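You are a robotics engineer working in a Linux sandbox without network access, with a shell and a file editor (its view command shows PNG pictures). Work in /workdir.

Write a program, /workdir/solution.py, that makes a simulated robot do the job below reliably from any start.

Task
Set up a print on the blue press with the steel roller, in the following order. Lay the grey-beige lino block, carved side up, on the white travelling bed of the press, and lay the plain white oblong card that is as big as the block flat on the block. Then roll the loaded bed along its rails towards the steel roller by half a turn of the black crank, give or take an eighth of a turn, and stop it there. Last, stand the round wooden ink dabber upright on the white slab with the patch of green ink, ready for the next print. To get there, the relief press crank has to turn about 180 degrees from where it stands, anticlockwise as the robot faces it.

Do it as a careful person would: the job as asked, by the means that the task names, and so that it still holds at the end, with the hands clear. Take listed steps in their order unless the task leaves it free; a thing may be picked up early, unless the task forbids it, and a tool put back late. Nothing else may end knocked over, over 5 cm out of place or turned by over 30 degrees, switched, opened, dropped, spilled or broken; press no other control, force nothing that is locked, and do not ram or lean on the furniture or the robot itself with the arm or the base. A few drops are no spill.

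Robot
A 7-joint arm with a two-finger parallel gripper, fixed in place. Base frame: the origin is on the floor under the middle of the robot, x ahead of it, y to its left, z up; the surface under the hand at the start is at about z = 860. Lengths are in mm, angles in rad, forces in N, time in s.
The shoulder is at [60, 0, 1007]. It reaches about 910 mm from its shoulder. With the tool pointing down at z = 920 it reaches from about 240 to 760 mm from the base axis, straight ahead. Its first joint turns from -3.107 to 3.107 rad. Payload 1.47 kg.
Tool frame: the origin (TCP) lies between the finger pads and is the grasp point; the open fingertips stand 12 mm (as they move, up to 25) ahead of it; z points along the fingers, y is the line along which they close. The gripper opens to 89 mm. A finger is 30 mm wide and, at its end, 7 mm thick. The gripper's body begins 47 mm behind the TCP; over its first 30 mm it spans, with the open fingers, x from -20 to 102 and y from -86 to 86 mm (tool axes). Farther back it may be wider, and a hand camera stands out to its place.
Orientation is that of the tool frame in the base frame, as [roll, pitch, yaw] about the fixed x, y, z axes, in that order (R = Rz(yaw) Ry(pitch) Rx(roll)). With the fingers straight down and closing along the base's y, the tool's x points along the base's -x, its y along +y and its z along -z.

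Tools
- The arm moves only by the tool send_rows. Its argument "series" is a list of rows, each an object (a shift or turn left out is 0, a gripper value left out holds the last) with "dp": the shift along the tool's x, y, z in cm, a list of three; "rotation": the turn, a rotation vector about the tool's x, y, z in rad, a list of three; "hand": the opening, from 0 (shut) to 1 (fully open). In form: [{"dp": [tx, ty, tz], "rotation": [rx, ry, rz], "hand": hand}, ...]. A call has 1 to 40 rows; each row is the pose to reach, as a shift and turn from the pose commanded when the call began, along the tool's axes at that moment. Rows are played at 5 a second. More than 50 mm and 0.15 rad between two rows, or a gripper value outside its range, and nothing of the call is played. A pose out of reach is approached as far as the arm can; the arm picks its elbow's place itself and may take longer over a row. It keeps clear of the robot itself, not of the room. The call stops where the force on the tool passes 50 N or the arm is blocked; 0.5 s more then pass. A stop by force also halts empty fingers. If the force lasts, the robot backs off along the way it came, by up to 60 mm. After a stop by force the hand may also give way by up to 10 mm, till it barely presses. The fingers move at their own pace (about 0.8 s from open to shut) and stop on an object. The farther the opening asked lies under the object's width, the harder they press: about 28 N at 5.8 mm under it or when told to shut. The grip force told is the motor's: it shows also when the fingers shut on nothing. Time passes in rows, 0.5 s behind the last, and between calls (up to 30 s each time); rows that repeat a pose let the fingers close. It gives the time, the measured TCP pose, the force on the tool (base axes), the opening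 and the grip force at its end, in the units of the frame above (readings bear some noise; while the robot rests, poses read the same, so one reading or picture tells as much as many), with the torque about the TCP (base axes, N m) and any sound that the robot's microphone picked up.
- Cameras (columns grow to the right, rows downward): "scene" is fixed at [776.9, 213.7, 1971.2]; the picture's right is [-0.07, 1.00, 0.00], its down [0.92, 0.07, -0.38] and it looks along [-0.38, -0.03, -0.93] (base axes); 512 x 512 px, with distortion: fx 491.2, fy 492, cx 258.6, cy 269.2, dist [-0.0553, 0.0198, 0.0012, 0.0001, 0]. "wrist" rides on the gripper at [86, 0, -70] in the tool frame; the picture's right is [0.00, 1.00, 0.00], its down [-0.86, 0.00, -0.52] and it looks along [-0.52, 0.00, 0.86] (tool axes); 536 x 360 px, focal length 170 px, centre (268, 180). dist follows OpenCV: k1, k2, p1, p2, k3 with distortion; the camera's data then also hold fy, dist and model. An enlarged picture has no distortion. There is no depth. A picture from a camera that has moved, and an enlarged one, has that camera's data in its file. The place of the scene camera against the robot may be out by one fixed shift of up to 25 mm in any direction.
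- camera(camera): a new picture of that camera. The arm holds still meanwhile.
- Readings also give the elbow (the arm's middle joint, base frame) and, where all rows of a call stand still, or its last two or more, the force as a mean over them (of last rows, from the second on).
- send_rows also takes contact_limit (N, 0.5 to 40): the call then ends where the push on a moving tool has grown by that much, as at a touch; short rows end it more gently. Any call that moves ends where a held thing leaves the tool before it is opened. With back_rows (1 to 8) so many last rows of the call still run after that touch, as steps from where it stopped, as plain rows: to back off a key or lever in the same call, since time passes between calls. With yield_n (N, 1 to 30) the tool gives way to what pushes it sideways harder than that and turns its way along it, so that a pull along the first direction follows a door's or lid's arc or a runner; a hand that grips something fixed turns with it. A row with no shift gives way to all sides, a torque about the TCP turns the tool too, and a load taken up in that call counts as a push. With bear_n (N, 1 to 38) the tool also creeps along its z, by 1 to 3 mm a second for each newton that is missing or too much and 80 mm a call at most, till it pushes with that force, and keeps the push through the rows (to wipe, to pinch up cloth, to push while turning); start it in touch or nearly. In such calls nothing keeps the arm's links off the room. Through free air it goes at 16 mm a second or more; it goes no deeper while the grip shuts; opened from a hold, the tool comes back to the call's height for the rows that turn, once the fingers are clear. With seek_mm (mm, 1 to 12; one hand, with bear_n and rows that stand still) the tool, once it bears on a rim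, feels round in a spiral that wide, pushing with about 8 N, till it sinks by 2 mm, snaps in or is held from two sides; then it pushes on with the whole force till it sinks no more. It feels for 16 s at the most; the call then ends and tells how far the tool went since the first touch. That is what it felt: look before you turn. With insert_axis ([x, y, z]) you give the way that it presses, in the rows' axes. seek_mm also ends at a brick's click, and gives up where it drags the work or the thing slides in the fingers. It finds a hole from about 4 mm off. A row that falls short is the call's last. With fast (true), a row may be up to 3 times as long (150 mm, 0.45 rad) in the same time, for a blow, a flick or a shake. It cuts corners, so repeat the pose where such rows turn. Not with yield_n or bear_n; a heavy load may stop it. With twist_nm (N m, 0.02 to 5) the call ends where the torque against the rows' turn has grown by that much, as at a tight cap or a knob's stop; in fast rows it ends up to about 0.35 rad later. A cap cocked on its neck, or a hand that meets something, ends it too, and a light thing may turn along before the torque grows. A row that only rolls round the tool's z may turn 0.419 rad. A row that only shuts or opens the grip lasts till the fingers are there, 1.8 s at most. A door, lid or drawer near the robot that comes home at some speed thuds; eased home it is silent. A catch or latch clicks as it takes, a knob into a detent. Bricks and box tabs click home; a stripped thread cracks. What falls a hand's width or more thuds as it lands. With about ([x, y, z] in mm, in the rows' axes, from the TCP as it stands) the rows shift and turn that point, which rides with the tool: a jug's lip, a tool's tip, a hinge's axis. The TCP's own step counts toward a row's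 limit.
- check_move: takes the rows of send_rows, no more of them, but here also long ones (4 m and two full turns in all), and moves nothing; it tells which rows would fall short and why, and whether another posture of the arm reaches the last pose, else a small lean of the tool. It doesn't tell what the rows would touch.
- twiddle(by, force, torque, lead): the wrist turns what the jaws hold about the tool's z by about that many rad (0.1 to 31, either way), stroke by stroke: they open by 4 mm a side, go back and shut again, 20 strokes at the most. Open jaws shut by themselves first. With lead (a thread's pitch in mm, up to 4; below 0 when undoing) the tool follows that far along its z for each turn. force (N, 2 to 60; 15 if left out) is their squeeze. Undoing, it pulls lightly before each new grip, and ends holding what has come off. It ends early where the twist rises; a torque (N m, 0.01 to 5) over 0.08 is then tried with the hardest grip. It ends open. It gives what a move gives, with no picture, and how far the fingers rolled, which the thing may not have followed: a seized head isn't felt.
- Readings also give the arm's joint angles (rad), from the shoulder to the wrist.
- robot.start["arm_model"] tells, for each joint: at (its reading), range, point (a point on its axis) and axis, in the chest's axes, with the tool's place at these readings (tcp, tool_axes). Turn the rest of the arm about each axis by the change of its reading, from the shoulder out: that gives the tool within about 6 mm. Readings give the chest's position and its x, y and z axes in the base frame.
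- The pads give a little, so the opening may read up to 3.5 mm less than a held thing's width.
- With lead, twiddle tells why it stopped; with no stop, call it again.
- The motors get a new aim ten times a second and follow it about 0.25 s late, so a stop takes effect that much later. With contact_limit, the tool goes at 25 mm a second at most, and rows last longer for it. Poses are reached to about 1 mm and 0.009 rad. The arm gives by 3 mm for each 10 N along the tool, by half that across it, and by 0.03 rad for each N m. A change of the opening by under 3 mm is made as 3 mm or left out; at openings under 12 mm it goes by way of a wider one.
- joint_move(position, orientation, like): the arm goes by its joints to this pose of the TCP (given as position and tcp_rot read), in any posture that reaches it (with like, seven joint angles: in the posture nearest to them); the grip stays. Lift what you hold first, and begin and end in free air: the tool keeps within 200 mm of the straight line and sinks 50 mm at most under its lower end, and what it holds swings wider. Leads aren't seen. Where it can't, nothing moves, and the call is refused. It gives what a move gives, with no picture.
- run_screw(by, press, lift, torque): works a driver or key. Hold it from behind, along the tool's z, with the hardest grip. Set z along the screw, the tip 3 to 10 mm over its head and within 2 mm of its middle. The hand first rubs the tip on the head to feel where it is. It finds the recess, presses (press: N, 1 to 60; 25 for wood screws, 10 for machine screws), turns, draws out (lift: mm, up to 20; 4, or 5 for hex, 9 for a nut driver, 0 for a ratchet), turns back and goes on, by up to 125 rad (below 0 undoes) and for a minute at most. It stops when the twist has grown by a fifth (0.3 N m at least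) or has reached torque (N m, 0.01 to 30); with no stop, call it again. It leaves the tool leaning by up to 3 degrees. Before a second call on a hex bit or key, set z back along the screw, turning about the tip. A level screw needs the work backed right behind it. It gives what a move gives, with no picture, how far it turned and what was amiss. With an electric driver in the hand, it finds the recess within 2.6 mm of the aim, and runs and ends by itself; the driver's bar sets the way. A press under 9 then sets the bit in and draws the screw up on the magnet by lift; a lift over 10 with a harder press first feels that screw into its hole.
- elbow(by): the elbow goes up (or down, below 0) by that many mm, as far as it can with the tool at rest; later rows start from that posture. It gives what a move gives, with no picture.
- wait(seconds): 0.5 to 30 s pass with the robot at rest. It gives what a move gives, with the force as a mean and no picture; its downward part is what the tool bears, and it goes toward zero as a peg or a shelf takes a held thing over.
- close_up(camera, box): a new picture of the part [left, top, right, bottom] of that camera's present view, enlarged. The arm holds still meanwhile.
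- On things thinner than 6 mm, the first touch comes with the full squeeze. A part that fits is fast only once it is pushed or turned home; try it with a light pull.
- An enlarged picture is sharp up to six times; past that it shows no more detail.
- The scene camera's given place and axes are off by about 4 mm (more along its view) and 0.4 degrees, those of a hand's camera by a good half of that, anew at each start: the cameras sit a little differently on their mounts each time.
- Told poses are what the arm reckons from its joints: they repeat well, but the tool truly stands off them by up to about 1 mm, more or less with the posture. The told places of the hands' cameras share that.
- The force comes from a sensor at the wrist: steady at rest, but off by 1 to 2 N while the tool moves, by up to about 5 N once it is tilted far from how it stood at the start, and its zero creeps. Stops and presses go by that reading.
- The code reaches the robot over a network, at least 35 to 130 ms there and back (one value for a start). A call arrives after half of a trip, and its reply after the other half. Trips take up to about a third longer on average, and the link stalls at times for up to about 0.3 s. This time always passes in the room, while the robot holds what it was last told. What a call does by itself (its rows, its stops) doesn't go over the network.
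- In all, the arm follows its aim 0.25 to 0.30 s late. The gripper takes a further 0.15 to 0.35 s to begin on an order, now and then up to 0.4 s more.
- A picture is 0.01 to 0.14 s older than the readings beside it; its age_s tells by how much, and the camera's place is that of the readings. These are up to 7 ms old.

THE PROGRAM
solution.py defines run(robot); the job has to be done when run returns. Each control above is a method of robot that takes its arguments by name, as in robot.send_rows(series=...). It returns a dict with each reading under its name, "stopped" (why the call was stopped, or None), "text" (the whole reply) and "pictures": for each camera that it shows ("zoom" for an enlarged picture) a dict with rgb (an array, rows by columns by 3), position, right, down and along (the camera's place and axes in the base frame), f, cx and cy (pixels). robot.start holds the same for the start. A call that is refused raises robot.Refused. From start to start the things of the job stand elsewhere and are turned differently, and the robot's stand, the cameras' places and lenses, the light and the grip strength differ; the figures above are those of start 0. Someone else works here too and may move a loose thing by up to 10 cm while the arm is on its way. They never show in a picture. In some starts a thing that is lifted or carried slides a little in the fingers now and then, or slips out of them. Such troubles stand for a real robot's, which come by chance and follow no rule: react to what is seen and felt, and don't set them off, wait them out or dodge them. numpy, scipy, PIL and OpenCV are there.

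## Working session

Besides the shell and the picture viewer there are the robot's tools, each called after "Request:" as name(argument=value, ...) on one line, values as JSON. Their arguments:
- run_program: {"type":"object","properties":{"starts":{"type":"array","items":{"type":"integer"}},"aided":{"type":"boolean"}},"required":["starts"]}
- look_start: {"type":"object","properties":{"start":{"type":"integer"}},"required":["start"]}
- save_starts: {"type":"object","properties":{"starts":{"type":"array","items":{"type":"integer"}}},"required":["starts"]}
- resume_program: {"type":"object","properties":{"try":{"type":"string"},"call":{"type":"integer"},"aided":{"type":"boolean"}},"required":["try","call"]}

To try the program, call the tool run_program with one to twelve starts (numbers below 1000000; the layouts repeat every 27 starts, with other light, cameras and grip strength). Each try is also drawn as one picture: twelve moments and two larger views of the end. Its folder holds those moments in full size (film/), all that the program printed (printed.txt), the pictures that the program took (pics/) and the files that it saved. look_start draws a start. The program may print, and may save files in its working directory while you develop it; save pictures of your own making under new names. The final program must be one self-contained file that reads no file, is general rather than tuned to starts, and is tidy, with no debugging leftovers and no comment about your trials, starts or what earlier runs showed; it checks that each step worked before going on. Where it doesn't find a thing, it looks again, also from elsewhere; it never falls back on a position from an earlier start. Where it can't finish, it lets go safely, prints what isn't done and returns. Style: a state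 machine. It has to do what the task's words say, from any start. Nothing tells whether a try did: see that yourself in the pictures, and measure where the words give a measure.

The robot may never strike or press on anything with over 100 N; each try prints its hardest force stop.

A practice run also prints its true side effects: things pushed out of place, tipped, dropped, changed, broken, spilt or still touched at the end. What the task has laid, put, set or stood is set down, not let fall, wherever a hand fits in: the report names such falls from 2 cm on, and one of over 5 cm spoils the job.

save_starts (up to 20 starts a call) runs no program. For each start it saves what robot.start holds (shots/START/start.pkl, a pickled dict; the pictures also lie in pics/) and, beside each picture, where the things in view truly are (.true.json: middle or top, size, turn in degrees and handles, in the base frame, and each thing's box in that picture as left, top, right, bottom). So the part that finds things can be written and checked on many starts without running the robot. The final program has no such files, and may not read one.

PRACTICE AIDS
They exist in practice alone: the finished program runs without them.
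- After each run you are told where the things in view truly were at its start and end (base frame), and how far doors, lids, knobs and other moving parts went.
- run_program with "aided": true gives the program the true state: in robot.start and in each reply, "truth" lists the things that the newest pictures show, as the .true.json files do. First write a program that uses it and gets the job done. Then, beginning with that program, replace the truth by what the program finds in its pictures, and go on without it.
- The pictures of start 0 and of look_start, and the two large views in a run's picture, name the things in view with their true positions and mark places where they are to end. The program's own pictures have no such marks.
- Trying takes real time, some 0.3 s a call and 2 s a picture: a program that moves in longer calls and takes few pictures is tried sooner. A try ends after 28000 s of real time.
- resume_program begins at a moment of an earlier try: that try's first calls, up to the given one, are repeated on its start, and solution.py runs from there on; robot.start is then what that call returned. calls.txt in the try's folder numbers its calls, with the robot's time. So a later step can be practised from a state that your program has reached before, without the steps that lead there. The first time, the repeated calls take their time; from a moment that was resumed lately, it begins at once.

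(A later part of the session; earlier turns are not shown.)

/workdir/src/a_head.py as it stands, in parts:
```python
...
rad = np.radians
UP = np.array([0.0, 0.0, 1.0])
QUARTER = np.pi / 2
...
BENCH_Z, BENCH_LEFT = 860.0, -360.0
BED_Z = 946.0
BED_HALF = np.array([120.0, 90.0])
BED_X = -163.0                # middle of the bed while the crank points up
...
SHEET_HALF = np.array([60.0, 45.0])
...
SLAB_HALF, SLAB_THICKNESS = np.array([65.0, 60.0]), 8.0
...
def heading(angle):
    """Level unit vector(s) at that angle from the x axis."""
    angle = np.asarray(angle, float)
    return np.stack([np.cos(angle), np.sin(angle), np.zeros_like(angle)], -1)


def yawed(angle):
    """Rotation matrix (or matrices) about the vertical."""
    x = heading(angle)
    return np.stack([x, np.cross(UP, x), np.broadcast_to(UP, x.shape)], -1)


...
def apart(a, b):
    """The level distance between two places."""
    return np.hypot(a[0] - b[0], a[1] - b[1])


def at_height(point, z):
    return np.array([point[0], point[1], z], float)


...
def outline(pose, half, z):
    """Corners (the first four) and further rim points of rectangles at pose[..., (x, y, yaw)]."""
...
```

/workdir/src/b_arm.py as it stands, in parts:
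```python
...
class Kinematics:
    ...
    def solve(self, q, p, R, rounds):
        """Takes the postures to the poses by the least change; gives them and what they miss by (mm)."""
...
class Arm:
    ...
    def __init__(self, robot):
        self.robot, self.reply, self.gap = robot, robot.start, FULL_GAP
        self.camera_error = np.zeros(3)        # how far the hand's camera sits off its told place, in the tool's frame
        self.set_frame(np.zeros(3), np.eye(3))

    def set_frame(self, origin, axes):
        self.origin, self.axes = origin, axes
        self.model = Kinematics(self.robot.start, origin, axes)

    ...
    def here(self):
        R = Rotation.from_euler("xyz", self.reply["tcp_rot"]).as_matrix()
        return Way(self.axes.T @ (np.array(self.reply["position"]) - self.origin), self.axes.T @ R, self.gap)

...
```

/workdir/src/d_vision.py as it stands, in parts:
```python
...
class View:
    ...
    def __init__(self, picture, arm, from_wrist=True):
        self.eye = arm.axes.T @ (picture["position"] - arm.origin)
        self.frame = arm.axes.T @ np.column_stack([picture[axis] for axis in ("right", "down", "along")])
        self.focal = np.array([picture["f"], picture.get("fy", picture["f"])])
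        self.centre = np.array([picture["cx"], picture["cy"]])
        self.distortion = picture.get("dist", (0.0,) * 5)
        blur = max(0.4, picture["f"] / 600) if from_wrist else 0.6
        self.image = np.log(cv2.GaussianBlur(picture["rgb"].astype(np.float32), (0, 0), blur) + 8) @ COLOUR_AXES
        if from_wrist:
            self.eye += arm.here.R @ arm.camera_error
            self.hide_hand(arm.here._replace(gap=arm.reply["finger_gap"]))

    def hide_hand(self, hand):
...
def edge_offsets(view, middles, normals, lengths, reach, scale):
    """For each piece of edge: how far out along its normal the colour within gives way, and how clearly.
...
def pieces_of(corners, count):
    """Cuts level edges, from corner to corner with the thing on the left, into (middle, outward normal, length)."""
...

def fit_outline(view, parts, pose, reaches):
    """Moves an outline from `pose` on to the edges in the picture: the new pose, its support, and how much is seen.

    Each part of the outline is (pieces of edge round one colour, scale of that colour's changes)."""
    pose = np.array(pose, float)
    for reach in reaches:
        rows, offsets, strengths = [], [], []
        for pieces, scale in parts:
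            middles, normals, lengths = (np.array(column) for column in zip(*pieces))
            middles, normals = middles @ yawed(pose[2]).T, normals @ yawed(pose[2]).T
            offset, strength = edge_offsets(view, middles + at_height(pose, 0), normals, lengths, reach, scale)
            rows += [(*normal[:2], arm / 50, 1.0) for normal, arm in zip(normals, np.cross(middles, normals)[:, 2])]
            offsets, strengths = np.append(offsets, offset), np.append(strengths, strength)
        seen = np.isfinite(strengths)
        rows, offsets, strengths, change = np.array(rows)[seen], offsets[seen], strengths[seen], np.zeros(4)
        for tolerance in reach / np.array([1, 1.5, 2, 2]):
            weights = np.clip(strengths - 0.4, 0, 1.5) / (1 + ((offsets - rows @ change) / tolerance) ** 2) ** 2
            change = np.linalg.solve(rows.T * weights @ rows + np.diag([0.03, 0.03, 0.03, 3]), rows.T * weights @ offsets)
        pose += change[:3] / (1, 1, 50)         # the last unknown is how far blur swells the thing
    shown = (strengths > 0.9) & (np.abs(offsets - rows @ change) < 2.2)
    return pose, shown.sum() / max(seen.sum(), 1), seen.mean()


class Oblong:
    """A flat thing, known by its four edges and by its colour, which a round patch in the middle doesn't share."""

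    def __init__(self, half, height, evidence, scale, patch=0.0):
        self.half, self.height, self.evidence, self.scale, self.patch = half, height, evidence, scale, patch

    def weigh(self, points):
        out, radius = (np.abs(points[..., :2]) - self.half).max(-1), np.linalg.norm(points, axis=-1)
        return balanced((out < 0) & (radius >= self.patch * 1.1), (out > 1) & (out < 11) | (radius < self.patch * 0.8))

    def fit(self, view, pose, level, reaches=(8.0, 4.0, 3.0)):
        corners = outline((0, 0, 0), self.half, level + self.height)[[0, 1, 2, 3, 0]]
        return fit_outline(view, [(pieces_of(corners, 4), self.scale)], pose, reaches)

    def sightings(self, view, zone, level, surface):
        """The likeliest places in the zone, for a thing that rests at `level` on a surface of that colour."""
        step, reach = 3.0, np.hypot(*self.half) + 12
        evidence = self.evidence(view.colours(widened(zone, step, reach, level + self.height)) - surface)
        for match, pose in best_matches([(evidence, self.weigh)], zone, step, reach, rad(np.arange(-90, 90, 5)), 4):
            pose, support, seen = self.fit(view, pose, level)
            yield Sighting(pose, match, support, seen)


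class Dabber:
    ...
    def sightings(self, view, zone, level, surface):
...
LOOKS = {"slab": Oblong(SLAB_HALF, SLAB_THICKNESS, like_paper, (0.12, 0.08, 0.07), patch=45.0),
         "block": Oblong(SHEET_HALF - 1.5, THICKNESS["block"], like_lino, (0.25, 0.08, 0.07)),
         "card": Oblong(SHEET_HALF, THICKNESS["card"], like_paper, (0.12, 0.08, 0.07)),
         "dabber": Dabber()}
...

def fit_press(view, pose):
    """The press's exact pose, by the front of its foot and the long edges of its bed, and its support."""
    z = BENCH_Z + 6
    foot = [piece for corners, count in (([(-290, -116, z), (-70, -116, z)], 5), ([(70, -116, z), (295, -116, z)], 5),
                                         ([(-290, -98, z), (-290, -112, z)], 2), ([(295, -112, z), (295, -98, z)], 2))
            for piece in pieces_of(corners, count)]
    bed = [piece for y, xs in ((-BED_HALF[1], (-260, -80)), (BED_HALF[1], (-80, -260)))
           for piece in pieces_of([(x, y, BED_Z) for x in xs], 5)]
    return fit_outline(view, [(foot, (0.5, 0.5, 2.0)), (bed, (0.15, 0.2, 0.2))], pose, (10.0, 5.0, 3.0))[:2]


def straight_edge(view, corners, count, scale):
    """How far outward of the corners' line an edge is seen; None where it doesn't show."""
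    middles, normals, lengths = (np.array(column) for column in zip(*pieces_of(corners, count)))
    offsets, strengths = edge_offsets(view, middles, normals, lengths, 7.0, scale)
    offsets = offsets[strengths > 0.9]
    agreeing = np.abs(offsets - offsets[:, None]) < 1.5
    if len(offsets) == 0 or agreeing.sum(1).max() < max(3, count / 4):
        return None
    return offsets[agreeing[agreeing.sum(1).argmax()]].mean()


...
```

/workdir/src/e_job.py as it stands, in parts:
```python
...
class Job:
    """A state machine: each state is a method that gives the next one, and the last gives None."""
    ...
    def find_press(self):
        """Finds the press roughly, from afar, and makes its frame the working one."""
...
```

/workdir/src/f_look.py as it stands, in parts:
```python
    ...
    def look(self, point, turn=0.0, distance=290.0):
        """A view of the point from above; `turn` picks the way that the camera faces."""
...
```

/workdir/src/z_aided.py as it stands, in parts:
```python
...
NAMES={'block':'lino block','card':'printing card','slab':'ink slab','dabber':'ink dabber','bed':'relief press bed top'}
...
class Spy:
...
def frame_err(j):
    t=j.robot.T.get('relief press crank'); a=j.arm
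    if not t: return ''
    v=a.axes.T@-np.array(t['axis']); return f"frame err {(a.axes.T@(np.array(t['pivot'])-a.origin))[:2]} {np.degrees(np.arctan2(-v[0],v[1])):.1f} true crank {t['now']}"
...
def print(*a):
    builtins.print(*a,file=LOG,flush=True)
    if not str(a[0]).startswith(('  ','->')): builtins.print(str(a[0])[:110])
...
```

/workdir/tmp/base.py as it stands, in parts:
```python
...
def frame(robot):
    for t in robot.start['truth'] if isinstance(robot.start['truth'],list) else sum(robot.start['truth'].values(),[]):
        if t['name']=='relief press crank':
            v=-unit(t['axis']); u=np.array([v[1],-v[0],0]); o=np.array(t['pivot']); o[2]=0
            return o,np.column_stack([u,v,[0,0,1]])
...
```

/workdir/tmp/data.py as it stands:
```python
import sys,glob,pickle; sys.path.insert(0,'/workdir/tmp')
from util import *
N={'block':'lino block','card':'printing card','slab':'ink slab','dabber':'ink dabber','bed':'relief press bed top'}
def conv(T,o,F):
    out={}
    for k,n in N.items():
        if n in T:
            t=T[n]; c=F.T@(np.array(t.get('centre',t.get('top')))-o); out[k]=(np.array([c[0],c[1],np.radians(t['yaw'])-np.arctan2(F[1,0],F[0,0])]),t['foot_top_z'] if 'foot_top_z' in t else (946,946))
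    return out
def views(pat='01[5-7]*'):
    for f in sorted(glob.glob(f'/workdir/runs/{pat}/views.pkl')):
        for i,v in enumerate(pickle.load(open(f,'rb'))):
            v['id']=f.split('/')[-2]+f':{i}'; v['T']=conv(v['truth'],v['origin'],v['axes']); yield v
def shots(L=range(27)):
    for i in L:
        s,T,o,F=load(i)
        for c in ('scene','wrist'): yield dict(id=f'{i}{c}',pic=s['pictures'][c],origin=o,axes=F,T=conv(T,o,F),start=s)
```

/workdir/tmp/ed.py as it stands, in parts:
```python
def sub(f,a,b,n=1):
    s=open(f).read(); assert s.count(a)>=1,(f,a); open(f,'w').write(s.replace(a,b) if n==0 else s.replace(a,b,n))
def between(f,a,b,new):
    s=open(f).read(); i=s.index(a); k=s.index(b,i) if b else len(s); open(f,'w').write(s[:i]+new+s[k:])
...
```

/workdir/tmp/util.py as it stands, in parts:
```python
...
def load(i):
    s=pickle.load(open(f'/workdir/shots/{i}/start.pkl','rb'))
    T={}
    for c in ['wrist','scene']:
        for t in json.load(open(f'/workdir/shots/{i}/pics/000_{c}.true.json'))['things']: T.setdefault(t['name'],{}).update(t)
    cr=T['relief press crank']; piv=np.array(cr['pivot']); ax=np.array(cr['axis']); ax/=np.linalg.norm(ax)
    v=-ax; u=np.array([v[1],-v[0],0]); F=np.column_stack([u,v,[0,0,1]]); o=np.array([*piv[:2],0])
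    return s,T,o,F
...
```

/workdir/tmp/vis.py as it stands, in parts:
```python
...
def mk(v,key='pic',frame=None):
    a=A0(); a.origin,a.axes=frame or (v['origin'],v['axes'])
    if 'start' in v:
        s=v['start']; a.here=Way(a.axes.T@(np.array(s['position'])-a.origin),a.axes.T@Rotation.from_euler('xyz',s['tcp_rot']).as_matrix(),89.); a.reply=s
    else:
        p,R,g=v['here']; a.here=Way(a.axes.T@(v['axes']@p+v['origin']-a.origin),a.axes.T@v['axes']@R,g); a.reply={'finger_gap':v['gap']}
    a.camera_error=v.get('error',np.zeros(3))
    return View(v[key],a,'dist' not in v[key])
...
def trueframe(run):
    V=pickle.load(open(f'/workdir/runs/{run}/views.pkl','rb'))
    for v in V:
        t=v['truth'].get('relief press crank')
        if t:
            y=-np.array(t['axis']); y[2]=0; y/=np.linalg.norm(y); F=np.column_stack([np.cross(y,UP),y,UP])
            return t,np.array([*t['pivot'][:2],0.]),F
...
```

```bash
cd /workdir; cat tmp/ed.py; cp -r src tmp/src_v2; cat > tmp/e1.py <<'E'
exec(open('/workdir/tmp/ed.py').read())
sub(B,'''        self.camera_error = np.zeros(3)        # how far the hand's camera sits off its told place, in the tool's frame''',
'''        self.camera_error = np.zeros(6)        # the shift and turn of the hand's camera from its told place''')
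sub(D,'''        if from_wrist:
            self.eye += arm.here.R @ arm.camera_error
            self.hide_hand(arm.here._replace(gap=arm.reply["finger_gap"]))
''','''        self.tool = arm.here.R
        if from_wrist:
            self.correct(arm.camera_error)
            self.hide_hand(arm.here._replace(gap=arm.reply["finger_gap"]))

    def correct(self, error):
        """Allows for a shift and a turn of the camera, given in the tool's frame."""
        self.eye = self.eye + self.tool @ error[:3]
        self.frame = Rotation.from_rotvec(self.tool @ error[3:]).as_matrix() @ self.frame
''')
between(D,'def fit_outline(','class Oblong:','''def measure_pieces(view, pieces, scale, pose, reach):
    """Of the pieces in sight, for a thing at `pose`: places, normals, offsets, strengths, and how the offsets
    grow with the thing's x, y, yaw (by 1/50 rad) and with the blur that swells it."""
    middles, normals, lengths = (np.array(column) for column in zip(*pieces))
    middles, normals = middles @ yawed(pose[2]).T, normals @ yawed(pose[2]).T
    rows = np.column_stack([normals[:, :2], np.cross(middles, normals)[:, 2] / 50, np.ones(len(pieces))])
    middles = middles + at_height(pose, 0)
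    offsets, strengths = edge_offsets(view, middles, normals, lengths, reach, scale)
    return [column[np.isfinite(strengths)] for column in (middles, normals, offsets, strengths, rows)]


def best_change(rows, offsets, strengths, reach, stiffness):
    """The change of the unknowns that explains the offsets, bar stray ones, and which pieces bear it out."""
    change = np.zeros(len(stiffness))
    for tolerance in reach / np.array([1, 1.5, 2, 2]):
        weights = np.clip(strengths - 0.4, 0, 1.5) / (1 + ((offsets - rows @ change) / tolerance) ** 2) ** 2
        change = np.linalg.solve(rows.T * weights @ rows + np.diag(stiffness), rows.T * weights @ offsets)
    return change, (strengths > 0.9) & (np.abs(offsets - rows @ change) < 2.2)


''')
between(D,'''    def fit(self, view, pose, level''','''    def sightings(self, view, zone, level, surface):
        """The likeliest''','''    def fit(self, view, pose, level, reaches=(8.0, 4.0, 3.0)):
        """Moves the outline from `pose` on to the picture's edges: the new pose, its support, and how much is seen."""
        pieces = pieces_of(outline((0, 0, 0), self.half, level + self.height)[[0, 1, 2, 3, 0]], 4)
        for reach in reaches:
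            _, _, offsets, strengths, rows = measure_pieces(view, pieces, self.scale, pose, reach)
            change, shown = best_change(rows, offsets, strengths, reach, (0.03, 0.03, 0.03, 3))
            pose = pose + change[:3] / (1, 1, 50)
        return pose, shown.sum() / max(len(shown), 1), len(shown) / len(pieces)

''')
between(D,'def fit_press(','def straight_edge(','''def fit_press(views, pose):
    """The press's exact pose and the error of the hand's camera, from the edges of its foot and of its bed as
    several views show them; and their support. The views are corrected on the way."""
    foot = [piece for corners, count in (([(-285, -116), (-60, -116)], 8), ([(60, -116), (285, -116)], 8),
                                         ([(290, -60), (290, 60)], 4))
            for piece in pieces_of([(x, y, BENCH_Z + 6) for x, y in corners], count)]
    bed = pieces_of(outline((BED_X, 0, 0), BED_HALF, BED_Z)[[0, 1, 2, 3, 0]], 8)
    error, lever = np.zeros(6), 400.0
    for reach in (16.0, 8.0, 4.0, 3.0):
        found = []
        for view, (pieces, scale, swells) in product(views, ((foot, (0.5, 0.5, 2.0), -1), (bed, (0.15, 0.2, 0.2), 1))):
            places, normals, offsets, strengths, rows = measure_pieces(view, pieces, scale, pose, reach)
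            rays = places - view.eye
            by_shift = np.outer((rays * normals).sum(1) / rays[:, 2], UP) - normals
            by_turn = np.cross(rays, by_shift) / lever
            found.append((np.hstack([rows * (1, 1, 1, swells), by_shift @ view.tool, by_turn @ view.tool]),
                          offsets, strengths))
        change, shown = best_change(*map(np.concatenate, zip(*found)), reach, (0.01, 0.01, 0.01, 1) + (0.2,) * 3 + (1,) * 3)
        change[7:] /= lever
        pose, error = pose + change[:3] / (1, 1, 50), error + change[4:]
        for view in views:
            view.correct(change[4:])
    return pose, error, shown.sum() / max(len(shown), 60)


''')
E
python tmp/e1.py; cat > tmp/t5.py <<'E'
from vis import *
for run,ix in (('018_start1080',(3,4,5,6)),('018_start1080',(3,5,6)),('018_start1080',(6,8,9)),('018_start1085',(3,5,6)),('018_start1085',(3,4,5,6,7))):
    t,o,F=trueframe(run)
    Vs=pickle.load(open(f'/workdir/runs/{run}/views.pkl','rb'))
    for v in Vs: v['error']=np.zeros(6)
    for p0 in ((0,0,0),(10,-8,0.02)):
        views=[mk(Vs[i],frame=(o,F)) for i in ix]
        pose,err,sup=fit_press(views,np.array(p0,float))
        print(run,ix,pose[:2],np.degrees(pose[2]).round(2),err[:3],np.degrees(err[3:]),round(sup,2))
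    for v in Vs:
        v['error']=err
        if 'locate_on_bench' in v['calls'] or 'survey_bench' in v['calls']:
            V=mk(v,frame=(o,F)); s=''
            for n,(p,z) in conv(v['truth'],o,F).items():
                if n in ('block','card','slab') and z[0]==860 and apart(p,V.eye)<150:
                    q,su,se=LOOKS[n].fit(V,p,860.); s+=f' {n} {(q-p)[:2]}'
            if s: print('    ',s)
E
cd tmp; python t5.py
```

```text
def sub(f,a,b,n=1):
    s=open(f).read(); assert s.count(a)>=1,(f,a); open(f,'w').write(s.replace(a,b) if n==0 else s.replace(a,b,n))
def between(f,a,b,new):
    s=open(f).read(); i=s.index(a); k=s.index(b,i) if b else len(s); open(f,'w').write(s[:i]+new+s[k:])
A,B,C,D,E,F,Z=['/workdir/src/'+f+'.py' for f in 'a_head b_arm c_slide d_vision e_job f_look z_aided'.split()]
018_start1080 (3, 4, 5, 6) [-0.98 -0.31] 0.38 [-3.87  1.35 -6.78] [ 0.19  0.54 -0.7 ] 0.89
018_start1080 (3, 4, 5, 6) [ 0.01 -1.18] 0.12 [-4.14  2.72 -6.21] [ 0.31  0.49 -0.37] 0.88
      block [ 2.39 -0.09]
      block [ 2.82 -1.18]
      block [ 0.94 -2.67]
      card [ 3.11 -1.01]
      card [ 1.69 -1.97]
      card [ 1.86 -1.58]
018_start1080 (3, 5, 6) [-0.98 -0.31] 0.38 [-3.87  1.35 -6.78] [ 0.19  0.54 -0.7 ] 0.89
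018_start1080 (3, 5, 6) [ 0.01 -1.18] 0.12 [-4.14  2.72 -6.21] [ 0.31  0.49 -0.37] 0.88
      block [ 2.39 -0.09]
      block [ 2.82 -1.18]
      block [ 0.94 -2.67]
      card [ 3.11 -1.01]
      card [ 1.69 -1.97]
      card [ 1.86 -1.58]
018_start1080 (6, 8, 9) [ 3.57 -2.71] -0.45 [-0.79 11.03  2.12] [ 1.51 -0.48  0.42] 0.93
018_start1080 (6, 8, 9) [ 3.58 -2.72] -0.47 [-0.81 10.96  2.12] [ 1.5  -0.48  0.44] 0.93
      block [ 1.51 -2.59]
      block [ 4.31 -1.28]
      block [ 2.59 -2.49]
      card [ 4.37 -1.01]
      card [ 2.99 -1.88]
      card [ 2.98 -1.68]
018_start1085 (3, 5, 6) [-3.12 -0.33] 0.44 [ 1.23  4.42 -9.97] [ 0.17  0.15 -0.15] 0.89
018_start1085 (3, 5, 6) [-3.22 -0.2 ] 0.46 [  1.17   4.33 -10.06] [ 0.16  0.17 -0.19] 0.9
      block [1.47 2.25]
      block [0.97 0.22]
      block [ 0.   -0.79]
      card [1.08 0.01]
      card [ 1.28 -0.3 ]
      card [0.98 0.11]
      block [3.53 0.8 ]
      slab [1.97 1.13]
      slab [1.35 1.25]
018_start1085 (3, 4, 5, 6, 7) [-3.79 -4.64] 0.5 [ 0.25  5.64 -1.89] [ 0.95 -0.47  0.12] 0.85
018_start1085 (3, 4, 5, 6, 7) [-3.98 -4.65] 0.54 [ 0.03  5.63 -1.88] [ 0.96 -0.44  0.07] 0.85
      block [-6.19 -2.67]
      block [-2.05 -2.33]
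      block [-2.6 -3.4]
      card [-1.86 -2.53]
      card [-1.72 -2.78]
      card [-2.23 -2.59]
      block [0.98 0.21]
      slab [-4.57 -2.5 ]
      slab [-0.91 -4.16]
```

```bash
cd /workdir; cat > tmp/z_cal.py <<'E'

def run(robot):
    spy=Spy(robot); j=spy.job=Job(spy); a=j.arm
    try:
        j.find_press(); print('coarse',frame_err(j))
        T={t['name']:t for t in robot.start['truth']}; T.update(spy.T)
        y=rad(T[NAMES['bed']]['yaw']); t=T['relief press crank']
        if heading(y+QUARTER)@t['axis']>0: y+=np.pi
        for k,(p,turn,d) in enumerate((((0,-140,BED_Z),0,330),((-163,-50,BED_Z),0,290),((-150,-60,BED_Z),1.6,290),((-180,-60,BED_Z),-1.6,290),((30,-250,BENCH_Z),0,400))):
            j.look(np.array(p,float),turn,d)
            if not k: a.set_frame(at_height(t['pivot'],0),yawed(y))
        for n,turns in (('card',(-1.65,0,1.65)),('block',(0,)),('slab',(0,))):
            c=a.axes.T@(np.array(spy.T.get(NAMES[n],T.get(NAMES[n]))['centre'])-a.origin)
            for turn in turns: j.look(at_height(c,BENCH_Z),turn)
    finally: pickle.dump(spy.pics,open('views.pkl','wb'))
E
cd src; cat a_head.py b_arm.py c_slide.py d_vision.py e_job.py f_look.py z_aided.py > ../solution.py; cat ../tmp/z_cal.py >> ../solution.py; python -c "exec(open('../solution.py').read())"; rm -f log.txt
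```

```text
(no output)
```

Request:
run_program(starts=[1081,1084,1087,1090,1093,1096,1099,1102], aided=true)

```text
start 1081: the program ran to its end; ended at 65 s after 49 calls; force stops 0; side effects: none; picture: runs/019_start1081/film.png
truly, at the start (base frame, mm): lino block middle [624.0, 25.0, 863.0], turned 135.0 degrees; relief press bed top top [684.0, 334.0, 946.0], turned -45.0 degrees; printing card middle [502.0, 106.0, 860.0], turned -44.0 degrees; relief press crank middle [793.0, 213.0, 984.0], turned to 0.0 degrees (shut 0.0, open 667.0); ink dabber middle [414.0, 303.0, 907.0], turned 174.0 degrees; ink slab middle [795.0, -68.0, 864.0], turned 9.0 degrees; tenth drying rack leaf middle [399.0, 653.0, 1065.0], turned to -0.0 degrees (shut 0.0, open 40.0); poster painting middle [382.0, 636.0, 984.0], its own corners [[218.0, 641.0, 984.0], [419.0, 477.0, 983.0], [546.0, 631.0, 984.0], [345.0, 796.0, 983.0]], 100% lying open; ninth drying rack leaf middle [399.0, 653.0, 980.0], turned to -0.0 degrees (shut 0.0, open 40.0); poster painting middle [382.0, 636.0, 899.0], its own corners [[219.0, 650.0, 899.0], [411.0, 475.0, 898.0], [545.0, 623.0, 899.0], [353.0, 798.0, 899.0]], 100% lying open
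truly, at the end (base frame, mm): lino block middle [624.0, 25.0, 863.0], turned 135.0 degrees; relief press bed top top [684.0, 334.0, 946.0], turned -45.0 degrees; printing card middle [502.0, 106.0, 860.0], turned -44.0 degrees; relief press crank middle [793.0, 213.0, 984.0], turned to 0.0 degrees (shut 0.0, open 667.0); ink dabber middle [414.0, 303.0, 907.0], turned 174.0 degrees; ink slab middle [795.0, -68.0, 864.0], turned 9.0 degrees; cosmos blossom middle [919.0, -325.0, 862.0], turned 45.0 degrees; cosmos blossom middle [969.0, -375.0, 862.0], turned 45.0 degrees; flower press platen middle [1075.0, -255.0, 926.0], slid to 0.0 (shut 0.0, open 33.0)
truly, parts that move: relief press crank turns from 0 (shut) to 667 (open) degrees: 0 at the start, 0 to 0 on the way, 0 at the end; tenth drying rack leaf turns from 0 (shut) to 40 (open) degrees: -0 at the start, -0 to -0 on the way, -0 at the end; ninth drying rack leaf turns from 0 (shut) to 40 (open) degrees: -0 at the start, -0 to -0 on the way, -0 at the end; relief press bed slides from 0 (shut) to 326 (open) mm: 0 at the start, 0 to 0 on the way, 0 at the end; lino drawer slides from 0 (shut) to 416 (open) mm: 0 at the start, 0 to 0 on the way, 0 at the end; eighth drying rack leaf turns from 0 (shut) to 40 (open) degrees: -0 at the start, -0 to -0 on the way, -0 at the end; seventh drying rack leaf turns from 0 (shut) to 40 (open) degrees: -0 at the start, -0 to -0 on the way, -0 at the end; flower press platen slides from 0 (shut) to 33 (open) mm: 0 at the start, 0 to 0 on the way, 0 at the end
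coarse

start 1084: the program ran to its end; ended at 67 s after 49 calls; force stops 0; side effects: none; picture: runs/019_start1084/film.png
truly, at the start (base frame, mm): lino block middle [356.0, 360.0, 863.0], turned -93.0 degrees; relief press bed top top [197.0, 620.0, 946.0], turned 0.0 degrees; printing card middle [230.0, 330.0, 860.0], turned 1.0 degrees; relief press crank middle [360.0, 612.0, 984.0], turned to 0.0 degrees (shut 0.0, open 667.0); ink dabber middle [136.0, 464.0, 907.0], turned -116.0 degrees; ink slab middle [584.0, 386.0, 864.0], turned 179.0 degrees
truly, at the end (base frame, mm): lino block middle [356.0, 360.0, 863.0], turned -93.0 degrees; relief press bed top top [197.0, 620.0, 946.0], turned 0.0 degrees; printing card middle [230.0, 330.0, 860.0], turned 1.0 degrees; relief press crank middle [360.0, 612.0, 984.0], turned to 0.0 degrees (shut 0.0, open 667.0); ink dabber middle [136.0, 464.0, 907.0], turned -116.0 degrees; ink slab middle [584.0, 386.0, 864.0], turned 179.0 degrees; cosmos blossom middle [830.0, 320.0, 862.0], turned 90.0 degrees; flower press platen middle [890.0, 480.0, 926.0], slid to 0.0 (shut 0.0, open 33.0); cosmos blossom middle [900.0, 320.0, 862.0], turned 90.0 degrees
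truly, parts that move: relief press crank turns from 0 (shut) to 667 (open) degrees: 0 at the start, 0 to 0 on the way, 0 at the end; relief press bed slides from 0 (shut) to 326 (open) mm: 0 at the start, 0 to 0 on the way, 0 at the end; tenth drying rack leaf turns from 0 (shut) to 40 (open) degrees: -0 at the start, -0 to -0 on the way, -0 at the end; ninth drying rack leaf turns from 0 (shut) to 40 (open) degrees: -0 at the start, -0 to -0 on the way, -0 at the end; eighth drying rack leaf turns from 0 (shut) to 40 (open) degrees: -0 at the start, -0 to -0 on the way, -0 at the end; flower press platen slides from 0 (shut) to 33 (open) mm: 0 at the start, 0 to 0 on the way, 0 at the end
coarse

start 1087: the program ran to its end; ended at 66 s after 49 calls; force stops 0; side effects: none; picture: runs/019_start1087/film.png
truly, at the start (base frame, mm): lino block middle [457.0, -66.0, 863.0], turned -49.0 degrees; relief press bed top top [578.0, 299.0, 946.0], turned -45.0 degrees; printing card middle [396.0, 71.0, 860.0], turned -44.0 degrees; relief press crank middle [687.0, 178.0, 984.0], turned to 0.0 degrees (shut 0.0, open 667.0); ink dabber middle [373.0, 269.0, 907.0], turned -50.0 degrees; ink slab middle [759.0, -140.0, 864.0], turned -130.0 degrees
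truly, at the end (base frame, mm): lino block middle [457.0, -66.0, 863.0], turned -49.0 degrees; relief press bed top top [578.0, 299.0, 946.0], turned -45.0 degrees; printing card middle [396.0, 71.0, 860.0], turned -44.0 degrees; relief press crank middle [687.0, 178.0, 984.0], turned to 0.0 degrees (shut 0.0, open 667.0); ink dabber middle [373.0, 269.0, 907.0], turned -50.0 degrees; ink slab middle [759.0, -140.0, 864.0], turned -130.0 degrees; cosmos blossom middle [813.0, -361.0, 862.0], turned 45.0 degrees; flower press platen middle [969.0, -290.0, 926.0], slid to 0.0 (shut 0.0, open 33.0); cosmos blossom middle [863.0, -410.0, 862.0], turned 45.0 degrees
truly, parts that move: relief press crank turns from 0 (shut) to 667 (open) degrees: 0 at the start, 0 to 0 on the way, 0 at the end; relief press bed slides from 0 (shut) to 326 (open) mm: 0 at the start, 0 to 0 on the way, 0 at the end; lino drawer slides from 0 (shut) to 416 (open) mm: 0 at the start, 0 to 0 on the way, 0 at the end; tenth drying rack leaf turns from 0 (shut) to 40 (open) degrees: -0 at the start, -0 to -0 on the way, -0 at the end; ninth drying rack leaf turns from 0 (shut) to 40 (open) degrees: -0 at the start, -0 to -0 on the way, -0 at the end; eighth drying rack leaf turns from 0 (shut) to 40 (open) degrees: -0 at the start, -0 to -0 on the way, -0 at the end; flower press platen slides from 0 (shut) to 33 (open) mm: 0 at the start, 0 to 0 on the way, 0 at the end
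coarse

start 1090: the program ran to its end; ended at 62 s after 49 calls; force stops 0; side effects: none; picture: runs/019_start1090/film.png
truly, at the start (base frame, mm): lino block middle [516.0, 144.0, 863.0], turned 41.0 degrees; relief press bed top top [578.0, 440.0, 946.0], turned -45.0 degrees; printing card middle [396.0, 212.0, 860.0], turned -44.0 degrees; relief press crank middle [687.0, 319.0, 984.0], turned to 0.0 degrees (shut 0.0, open 667.0); ink dabber middle [261.0, 340.0, 907.0], turned -156.0 degrees; ink slab middle [721.0, -1.0, 864.0], turned -176.0 degrees; tenth drying rack leaf middle [293.0, 759.0, 1065.0], turned to -0.0 degrees (shut 0.0, open 40.0)
truly, at the end (base frame, mm): lino block middle [516.0, 144.0, 863.0], turned 41.0 degrees; relief press bed top top [578.0, 440.0, 946.0], turned -45.0 degrees; printing card middle [396.0, 212.0, 860.0], turned -44.0 degrees; relief press crank middle [687.0, 319.0, 984.0], turned to 0.0 degrees (shut 0.0, open 667.0); ink dabber middle [261.0, 340.0, 907.0], turned -156.0 degrees; ink slab middle [721.0, -1.0, 864.0], turned -176.0 degrees; cosmos blossom middle [813.0, -219.0, 862.0], turned 45.0 degrees; flower press platen middle [969.0, -149.0, 926.0], slid to 0.0 (shut 0.0, open 33.0); cosmos blossom middle [863.0, -269.0, 862.0], turned 45.0 degrees
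truly, parts that move: relief press crank turns from 0 (shut) to 667 (open) degrees: 0 at the start, 0 to 0 on the way, 0 at the end; tenth drying rack leaf turns from 0 (shut) to 40 (open) degrees: -0 at the start, -0 to -0 on the way, -0 at the end; relief press bed slides from 0 (shut) to 326 (open) mm: 0 at the start, 0 to 0 on the way, 0 at the end; ninth drying rack leaf turns from 0 (shut) to 40 (open) degrees: -0 at the start, -0 to -0 on the way, -0 at the end; eighth drying rack leaf turns from 0 (shut) to 40 (open) degrees: -0 at the start, -0 to -0 on the way, -0 at the end; flower press platen slides from 0 (shut) to 33 (open) mm: 0 at the start, 0 to 0 on the way, 0 at the end
coarse

start 1093: the program ran to its end; ended at 70 s after 49 calls; force stops 0; side effects: none; picture: runs/019_start1093/film.png
truly, at the start (base frame, mm): lino block middle [491.0, 171.0, 863.0], turned -107.0 degrees; relief press bed top top [507.0, 440.0, 946.0], turned -45.0 degrees; printing card middle [325.0, 212.0, 860.0], turned -44.0 degrees; relief press crank middle [616.0, 319.0, 984.0], turned to 0.0 degrees (shut 0.0, open 667.0); ink dabber middle [203.0, 340.0, 907.0], turned 149.0 degrees; ink slab middle [523.0, -48.0, 864.0], turned 139.0 degrees
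truly, at the end (base frame, mm): lino block middle [491.0, 171.0, 863.0], turned -107.0 degrees; relief press bed top top [507.0, 440.0, 946.0], turned -45.0 degrees; printing card middle [325.0, 212.0, 860.0], turned -44.0 degrees; relief press crank middle [616.0, 319.0, 984.0], turned to 0.0 degrees (shut 0.0, open 667.0); ink dabber middle [203.0, 340.0, 907.0], turned 149.0 degrees; ink slab middle [523.0, -48.0, 864.0], turned 139.0 degrees; cosmos blossom middle [742.0, -219.0, 862.0], turned 45.0 degrees; cosmos blossom middle [792.0, -269.0, 862.0], turned 45.0 degrees; flower press platen middle [898.0, -149.0, 926.0], slid to 0.0 (shut 0.0, open 33.0)
truly, parts that move: relief press crank turns from 0 (shut) to 667 (open) degrees: 0 at the start, 0 to 0 on the way, 0 at the end; relief press bed slides from 0 (shut) to 326 (open) mm: 0 at the start, 0 to 0 on the way, 0 at the end; tenth drying rack leaf turns from 0 (shut) to 40 (open) degrees: -0 at the start, -0 to -0 on the way, -0 at the end; ninth drying rack leaf turns from 0 (shut) to 40 (open) degrees: -0 at the start, -0 to -0 on the way, -0 at the end; eighth drying rack leaf turns from 0 (shut) to 40 (open) degrees: -0 at the start, -0 to -0 on the way, -0 at the end; flower press platen slides from 0 (shut) to 33 (open) mm: 0 at the start, 0 to 0 on the way, 0 at the end
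coarse

start 1096: the program ran to its end; ended at 61 s after 49 calls; force stops 0; side effects: none; picture: runs/019_start1096/film.png
truly, at the start (base frame, mm): lino block middle [372.0, 422.0, 863.0], turned 12.0 degrees; relief press bed top top [147.0, 670.0, 946.0], turned 0.0 degrees; printing card middle [180.0, 380.0, 860.0], turned 1.0 degrees; relief press crank middle [310.0, 662.0, 984.0], turned to 0.0 degrees (shut 0.0, open 667.0); ink dabber middle [59.0, 530.0, 907.0], turned -18.0 degrees; ink slab middle [558.0, 398.0, 864.0], turned 80.0 degrees
truly, at the end (base frame, mm): lino block middle [372.0, 422.0, 863.0], turned 12.0 degrees; relief press bed top top [147.0, 670.0, 946.0], turned 0.0 degrees; printing card middle [180.0, 380.0, 860.0], turned 1.0 degrees; relief press crank middle [310.0, 662.0, 984.0], turned to 0.0 degrees (shut 0.0, open 667.0); ink dabber middle [59.0, 530.0, 907.0], turned -18.0 degrees; ink slab middle [558.0, 398.0, 864.0], turned 80.0 degrees; cosmos blossom middle [780.0, 370.0, 862.0], turned 90.0 degrees; flower press screw middle [840.0, 530.0, 1033.0], turned to 0.0 degrees (shut 0.0, open 1440.0); cosmos blossom middle [850.0, 370.0, 862.0], turned 90.0 degrees; flower press platen middle [840.0, 530.0, 926.0], slid to 0.0 (shut 0.0, open 33.0)
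truly, parts that move: relief press crank turns from 0 (shut) to 667 (open) degrees: 0 at the start, 0 to 0 on the way, 0 at the end; relief press bed slides from 0 (shut) to 326 (open) mm: 0 at the start, 0 to 0 on the way, 0 at the end; tenth drying rack leaf turns from 0 (shut) to 40 (open) degrees: -0 at the start, -0 to -0 on the way, -0 at the end; ninth drying rack leaf turns from 0 (shut) to 40 (open) degrees: -0 at the start, -0 to -0 on the way, -0 at the end; eighth drying rack leaf turns from 0 (shut) to 40 (open) degrees: -0 at the start, -0 to -0 on the way, -0 at the end; flower press screw turns from 0 (shut) to 1440 (open) degrees: 0 at the start, 0 to 0 on the way, 0 at the end; flower press platen slides from 0 (shut) to 33 (open) mm: 0 at the start, 0 to 0 on the way, 0 at the end
coarse

start 1099: the program ran to its end; ended at 64 s after 49 calls; force stops 0; side effects: none; picture: runs/019_start1099/film.png
truly, at the start (base frame, mm): lino block middle [677.0, 60.0, 863.0], turned -21.0 degrees; relief press bed top top [719.0, 370.0, 946.0], turned -45.0 degrees; printing card middle [537.0, 141.0, 860.0], turned -44.0 degrees; relief press crank middle [828.0, 249.0, 984.0], turned to 0.0 degrees (shut 0.0, open 667.0); ink dabber middle [495.0, 342.0, 907.0], turned -99.0 degrees; ink slab middle [838.0, -49.0, 864.0], turned -46.0 degrees
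truly, at the end (base frame, mm): lino block middle [677.0, 60.0, 863.0], turned -21.0 degrees; relief press bed top top [719.0, 370.0, 946.0], turned -45.0 degrees; printing card middle [537.0, 141.0, 860.0], turned -44.0 degrees; relief press crank middle [828.0, 249.0, 984.0], turned to 0.0 degrees (shut 0.0, open 667.0); ink dabber middle [495.0, 342.0, 907.0], turned -99.0 degrees; ink slab middle [838.0, -49.0, 864.0], turned -46.0 degrees; cosmos blossom middle [955.0, -290.0, 862.0], turned 45.0 degrees; cosmos blossom middle [1004.0, -339.0, 862.0], turned 45.0 degrees; flower press screw middle [1110.0, -219.0, 1033.0], turned to 0.0 degrees (shut 0.0, open 1440.0); flower press platen middle [1110.0, -219.0, 926.0], slid to 0.0 (shut 0.0, open 33.0)
truly, parts that move: relief press crank turns from 0 (shut) to 667 (open) degrees: 0 at the start, 0 to 0 on the way, 0 at the end; relief press bed slides from 0 (shut) to 326 (open) mm: 0 at the start, 0 to 0 on the way, 0 at the end; lino drawer slides from 0 (shut) to 416 (open) mm: 0 at the start, 0 to 0 on the way, 0 at the end; tenth drying rack leaf turns from 0 (shut) to 40 (open) degrees: -0 at the start, -0 to -0 on the way, -0 at the end; ninth drying rack leaf turns from 0 (shut) to 40 (open) degrees: -0 at the start, -0 to -0 on the way, -0 at the end; eighth drying rack leaf turns from 0 (shut) to 40 (open) degrees: -0 at the start, -0 to -0 on the way, -0 at the end; flower press screw turns from 0 (shut) to 1440 (open) degrees: 0 at the start, 0 to 0 on the way, 0 at the end; flower press platen slides from 0 (shut) to 33 (open) mm: 0 at the start, 0 to 0 on the way, 0 at the end
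coarse

start 1102: the program ran to its end; ended at 65 s after 49 calls; force stops 0; side effects: none; picture: runs/019_start1102/film.png
truly, at the start (base frame, mm): lino block middle [566.0, 42.0, 863.0], turned 45.0 degrees; relief press bed top top [648.0, 370.0, 946.0], turned -45.0 degrees; printing card middle [467.0, 141.0, 860.0], turned -44.0 degrees; relief press crank middle [758.0, 249.0, 984.0], turned to 0.0 degrees (shut 0.0, open 667.0); ink dabber middle [423.0, 290.0, 907.0], turned -71.0 degrees; ink slab middle [809.0, -214.0, 864.0], turned 110.0 degrees
truly, at the end (base frame, mm): lino block middle [566.0, 42.0, 863.0], turned 45.0 degrees; relief press bed top top [648.0, 370.0, 946.0], turned -45.0 degrees; printing card middle [467.0, 141.0, 860.0], turned -44.0 degrees; relief press crank middle [758.0, 249.0, 984.0], turned to 0.0 degrees (shut 0.0, open 667.0); ink dabber middle [423.0, 290.0, 907.0], turned -71.0 degrees; ink slab middle [809.0, -214.0, 864.0], turned 110.0 degrees; cosmos blossom middle [884.0, -290.0, 862.0], turned 45.0 degrees; cosmos blossom middle [933.0, -339.0, 862.0], turned 45.0 degrees; flower press screw middle [1039.0, -219.0, 1033.0], turned to 0.0 degrees (shut 0.0, open 1440.0); flower press platen middle [1039.0, -219.0, 926.0], slid to 0.0 (shut 0.0, open 33.0); acorn badge middle [1057.0, -470.0, 862.0], turned 45.0 degrees
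truly, parts that move: relief press crank turns from 0 (shut) to 667 (open) degrees: 0 at the start, 0 to 0 on the way, 0 at the end; relief press bed slides from 0 (shut) to 326 (open) mm: 0 at the start, 0 to 0 on the way, 0 at the end; tenth drying rack leaf turns from 0 (shut) to 40 (open) degrees: -0 at the start, -0 to -0 on the way, -0 at the end; ninth drying rack leaf turns from 0 (shut) to 40 (open) degrees: -0 at the start, -0 to -0 on the way, -0 at the end; eighth drying rack leaf turns from 0 (shut) to 40 (open) degrees: -0 at the start, -0 to -0 on the way, -0 at the end; flower press screw turns from 0 (shut) to 1440 (open) degrees: 0 at the start, 0 to 0 on the way, 0 at the end; flower press platen slides from 0 (shut) to 33 (open) mm: 0 at the start, 0 to 0 on the way, 0 at the end
coarse
```

```bash
cd /workdir/tmp; cat > t6.py <<'E'
from vis import *
runs=sorted(glob.glob('/workdir/runs/019*/views.pkl'))
R={}
for f in runs:
    Vs=pickle.load(open(f,'rb')); fr=(Vs[-1]['origin'],Vs[-1]['axes']); T={}
    for v in Vs: T.update(v['truth'])
    T=conv(T,*fr); Vs=Vs[2:]; views=[mk(v,frame=fr) for v in Vs]
    parts=[(n,pieces_of(outline((0,0,0),SHEET_HALF if n!='slab' else SLAB_HALF,860+LOOKS[n].height)[[0,1,2,3,0]],4),LOOKS[n].scale,T[n][0]) for n in ('card',)]
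    bed=outline((BED_X,0,0),BED_HALF,BED_Z)
    for k,nm in enumerate(('bedfar','bedleft','bednear','bedright')): parts.append((nm,pieces_of(bed[[k,(k+1)%4]],6),(0.15,0.2,0.2),np.zeros(3)))
    for nm,c in (('footL',[(-285, -116), (-60, -116)]),('footR',[(60, -116), (285, -116)]),('footEnd',[(290, -60), (290, 60)])):
        parts.append((nm,pieces_of([(x,y,866) for x,y in c],6),(0.5,0.5,2.),np.zeros(3)))
    err=np.zeros(6)
    for reach in (10.,5.,4.):
        found=[];info=[]
        for vi,view in enumerate(views):
            for pi,(nm,pieces,scale,pose) in enumerate(parts):
                pl,no,of,st,rows=measure_pieces(view,pieces,scale,pose,reach)
                if not len(pl): continue
                rays=pl-view.eye; bs=np.outer((rays*no).sum(1)/rays[:,2],UP)-no; bt=np.cross(rays,bs)/400
                ex=np.zeros((len(pl),len(parts)+3)); ex[:,pi]=1
                if nm=='card': ex[:,-3:]=rows[:,:3]
                found.append((np.hstack([bs@view.tool,bt@view.tool,ex]),of,st)); info+=[(nm,vi,(r@n)/r[2]) for r,n in zip(rays,no)]
        rows,of,st=map(np.concatenate,zip(*found))
        ch,sh=best_change(rows,of,st,reach,(0.05,)*6+(3,)*len(parts)+(8,8,3)); res=of-rows[:,:6]@ch[:6]; ch[3:6]/=400; err+=ch[:6]
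        for v in views: v.correct(ch[:6])
    print(f[-14:-10],err[:3],np.degrees(err[3:]),'| bias',ch[6:],round(sh.mean(),2))
    for (nm,vi,sl),r,s in zip(info,res,st):
        if s>0.9: R.setdefault(nm,[]).append((sl,r))
    if f==runs[0] or f==runs[1]:
        for v in views: print('  ',v.eye.round(),v.tool[:,0],v.tool[:,2])
for nm,a in R.items():
    a=np.array(a); print(nm,[f'{lo}: {np.median(b):.1f}±{1.48*np.median(abs(b-np.median(b))):.1f}' for lo,hi in zip((-2,-.5,-.25,0,.25,.5),(-.5,-.25,0,.25,.5,2)) for b in [a[(a[:,0]>lo)&(a[:,0]<=hi),1]] if len(b)>5])
E
python t6.py
```

```text
1081 [ 1.39  2.6  -0.48] [ 0.21 -0.03  0.08] | bias [ 0.38 -0.69 -0.9   0.45 -0.03 -0.31 -0.86  3.75 -0.11  0.05 -0.35] 0.87
   [   8. -143. 1276.] [-0.    0.97  0.22] [-0.    0.22 -0.97]
   [-162.  -48. 1237.] [-0.    0.97  0.22] [-0.    0.22 -0.97]
   [-149.  -57. 1236.] [-0.51  0.83  0.23] [-0.12  0.19 -0.97]
   [-264.  -60. 1224.] [ 0.86 -0.03  0.5 ] [ 0.5  -0.02 -0.87]
   [  32. -249. 1261.] [-0.    0.97  0.22] [ 0.    0.22 -0.97]
   [-129. -292. 1151.] [ 0.97 -0.07  0.22] [ 0.22 -0.02 -0.97]
   [-128. -288. 1151.] [-0.    0.97  0.23] [ 0.01  0.23 -0.97]
   [-132. -287. 1151.] [-0.97 -0.07  0.23] [-0.22 -0.02 -0.97]
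   [  16. -259. 1151.] [-0.01  0.97  0.23] [-0.    0.23 -0.97]
   [ 203. -291. 1138.] [0.   0.87 0.5 ] [-0.    0.5  -0.87]
1084 [ 4.17 -0.16 -2.46] [-0.15 -0.28 -0.04] | bias [ 0.06 -1.37 -0.28  0.02 -1.81  0.08 -0.88  2.46 -0.57 -0.18 -0.19] 0.89
   [ -17. -138. 1280.] [0.   0.97 0.23] [ 0.01  0.23 -0.97]
   [-163.  -48. 1240.] [0.   0.97 0.23] [-0.01  0.23 -0.97]
   [-152.  -58. 1239.] [-0.86  0.46  0.23] [-0.2   0.1  -0.97]
   [-177.  -60. 1239.] [ 0.97 -0.03  0.23] [ 0.23 -0.01 -0.97]
   [  30. -247. 1264.] [-0.    0.97  0.23] [ 0.    0.23 -0.97]
   [-126. -290. 1154.] [ 0.97 -0.07  0.23] [ 0.22 -0.02 -0.97]
   [-129. -287. 1153.] [-0.    0.97  0.22] [ 0.    0.22 -0.97]
   [-133. -291. 1153.] [-0.97 -0.08  0.22] [-0.22 -0.02 -0.97]
   [  -4. -257. 1154.] [-0.    0.97  0.23] [ 0.    0.23 -0.97]
   [ 223. -232. 1154.] [-0.    0.97  0.23] [ 0.    0.23 -0.97]
1087 [1.14 1.35 0.58] [-0.08 -0.22 -0.07] | bias [ 0.5  -0.09 -0.77  0.34  0.06 -0.92 -1.61  0.21  0.06  0.02 -0.32] 0.87
1090 [-0.17  0.62 -1.66] [ 0.05 -0.11 -0.2 ] | bias [ 0.41  0.93 -0.2  -1.   -0.36 -1.8  -2.07  0.2  -0.17  1.12 -0.29] 0.89
1093 [ 2.44  1.65 -0.35] [-0.1  -0.32  0.06] | bias [ 0.34  0.93 -0.53 -0.47  0.23 -1.49 -1.57  0.08  0.61  0.67 -0.3 ] 0.88
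1096 [-1.94  0.83  4.83] [ 0.02 -0.38 -0.07] | bias [ 0.16 -0.26 -0.37 -0.68 -0.98 -1.15 -1.77  2.12 -0.42  1.09 -0.24] 0.9
1099 [-0.64  1.17 -1.1 ] [-0.04  0.06 -0.27] | bias [ 0.52 -0.58 -0.69  1.75  1.2  -0.39 -0.72  0.28 -0.17 -0.02 -0.33] 0.87
1102 [ 0.81  0.42 -0.1 ] [-0.11 -0.12 -0.04] | bias [ 0.5  -0.3  -0.34  0.81  0.02 -0.6  -0.93  0.29 -0.68  0.35 -0.2 ] 0.87
card ['-2: 0.6±0.8', '-0.5: 0.4±0.8', '-0.25: 0.4±0.7', '0: 0.2±0.8', '0.25: 0.2±0.6', '0.5: 0.3±0.7']
bedleft ['-2: -0.5±0.6', '-0.5: -0.5±0.3', '-0.25: -0.6±0.2']
bednear ['-0.25: -0.2±0.9', '0: 1.5±0.9', '0.25: 5.0±0.6', '0.5: 4.9±1.0']
bedright ['-2: 0.5±0.6', '-0.5: -0.2±0.7', '-0.25: 0.8±0.9', '0: 0.4±1.0']
footL ['-0.25: -1.3±0.6', '0: -1.9±0.5', '0.25: -0.7±0.9', '0.5: 0.4±1.1']
footR ['-0.25: -0.8±1.0', '0: -2.1±0.4', '0.25: -1.6±1.2', '0.5: -2.2±3.3']
footEnd ['-2: 6.4±0.6']
bedfar ['-2: -0.2±0.8', '-0.5: -0.6±0.7']
```

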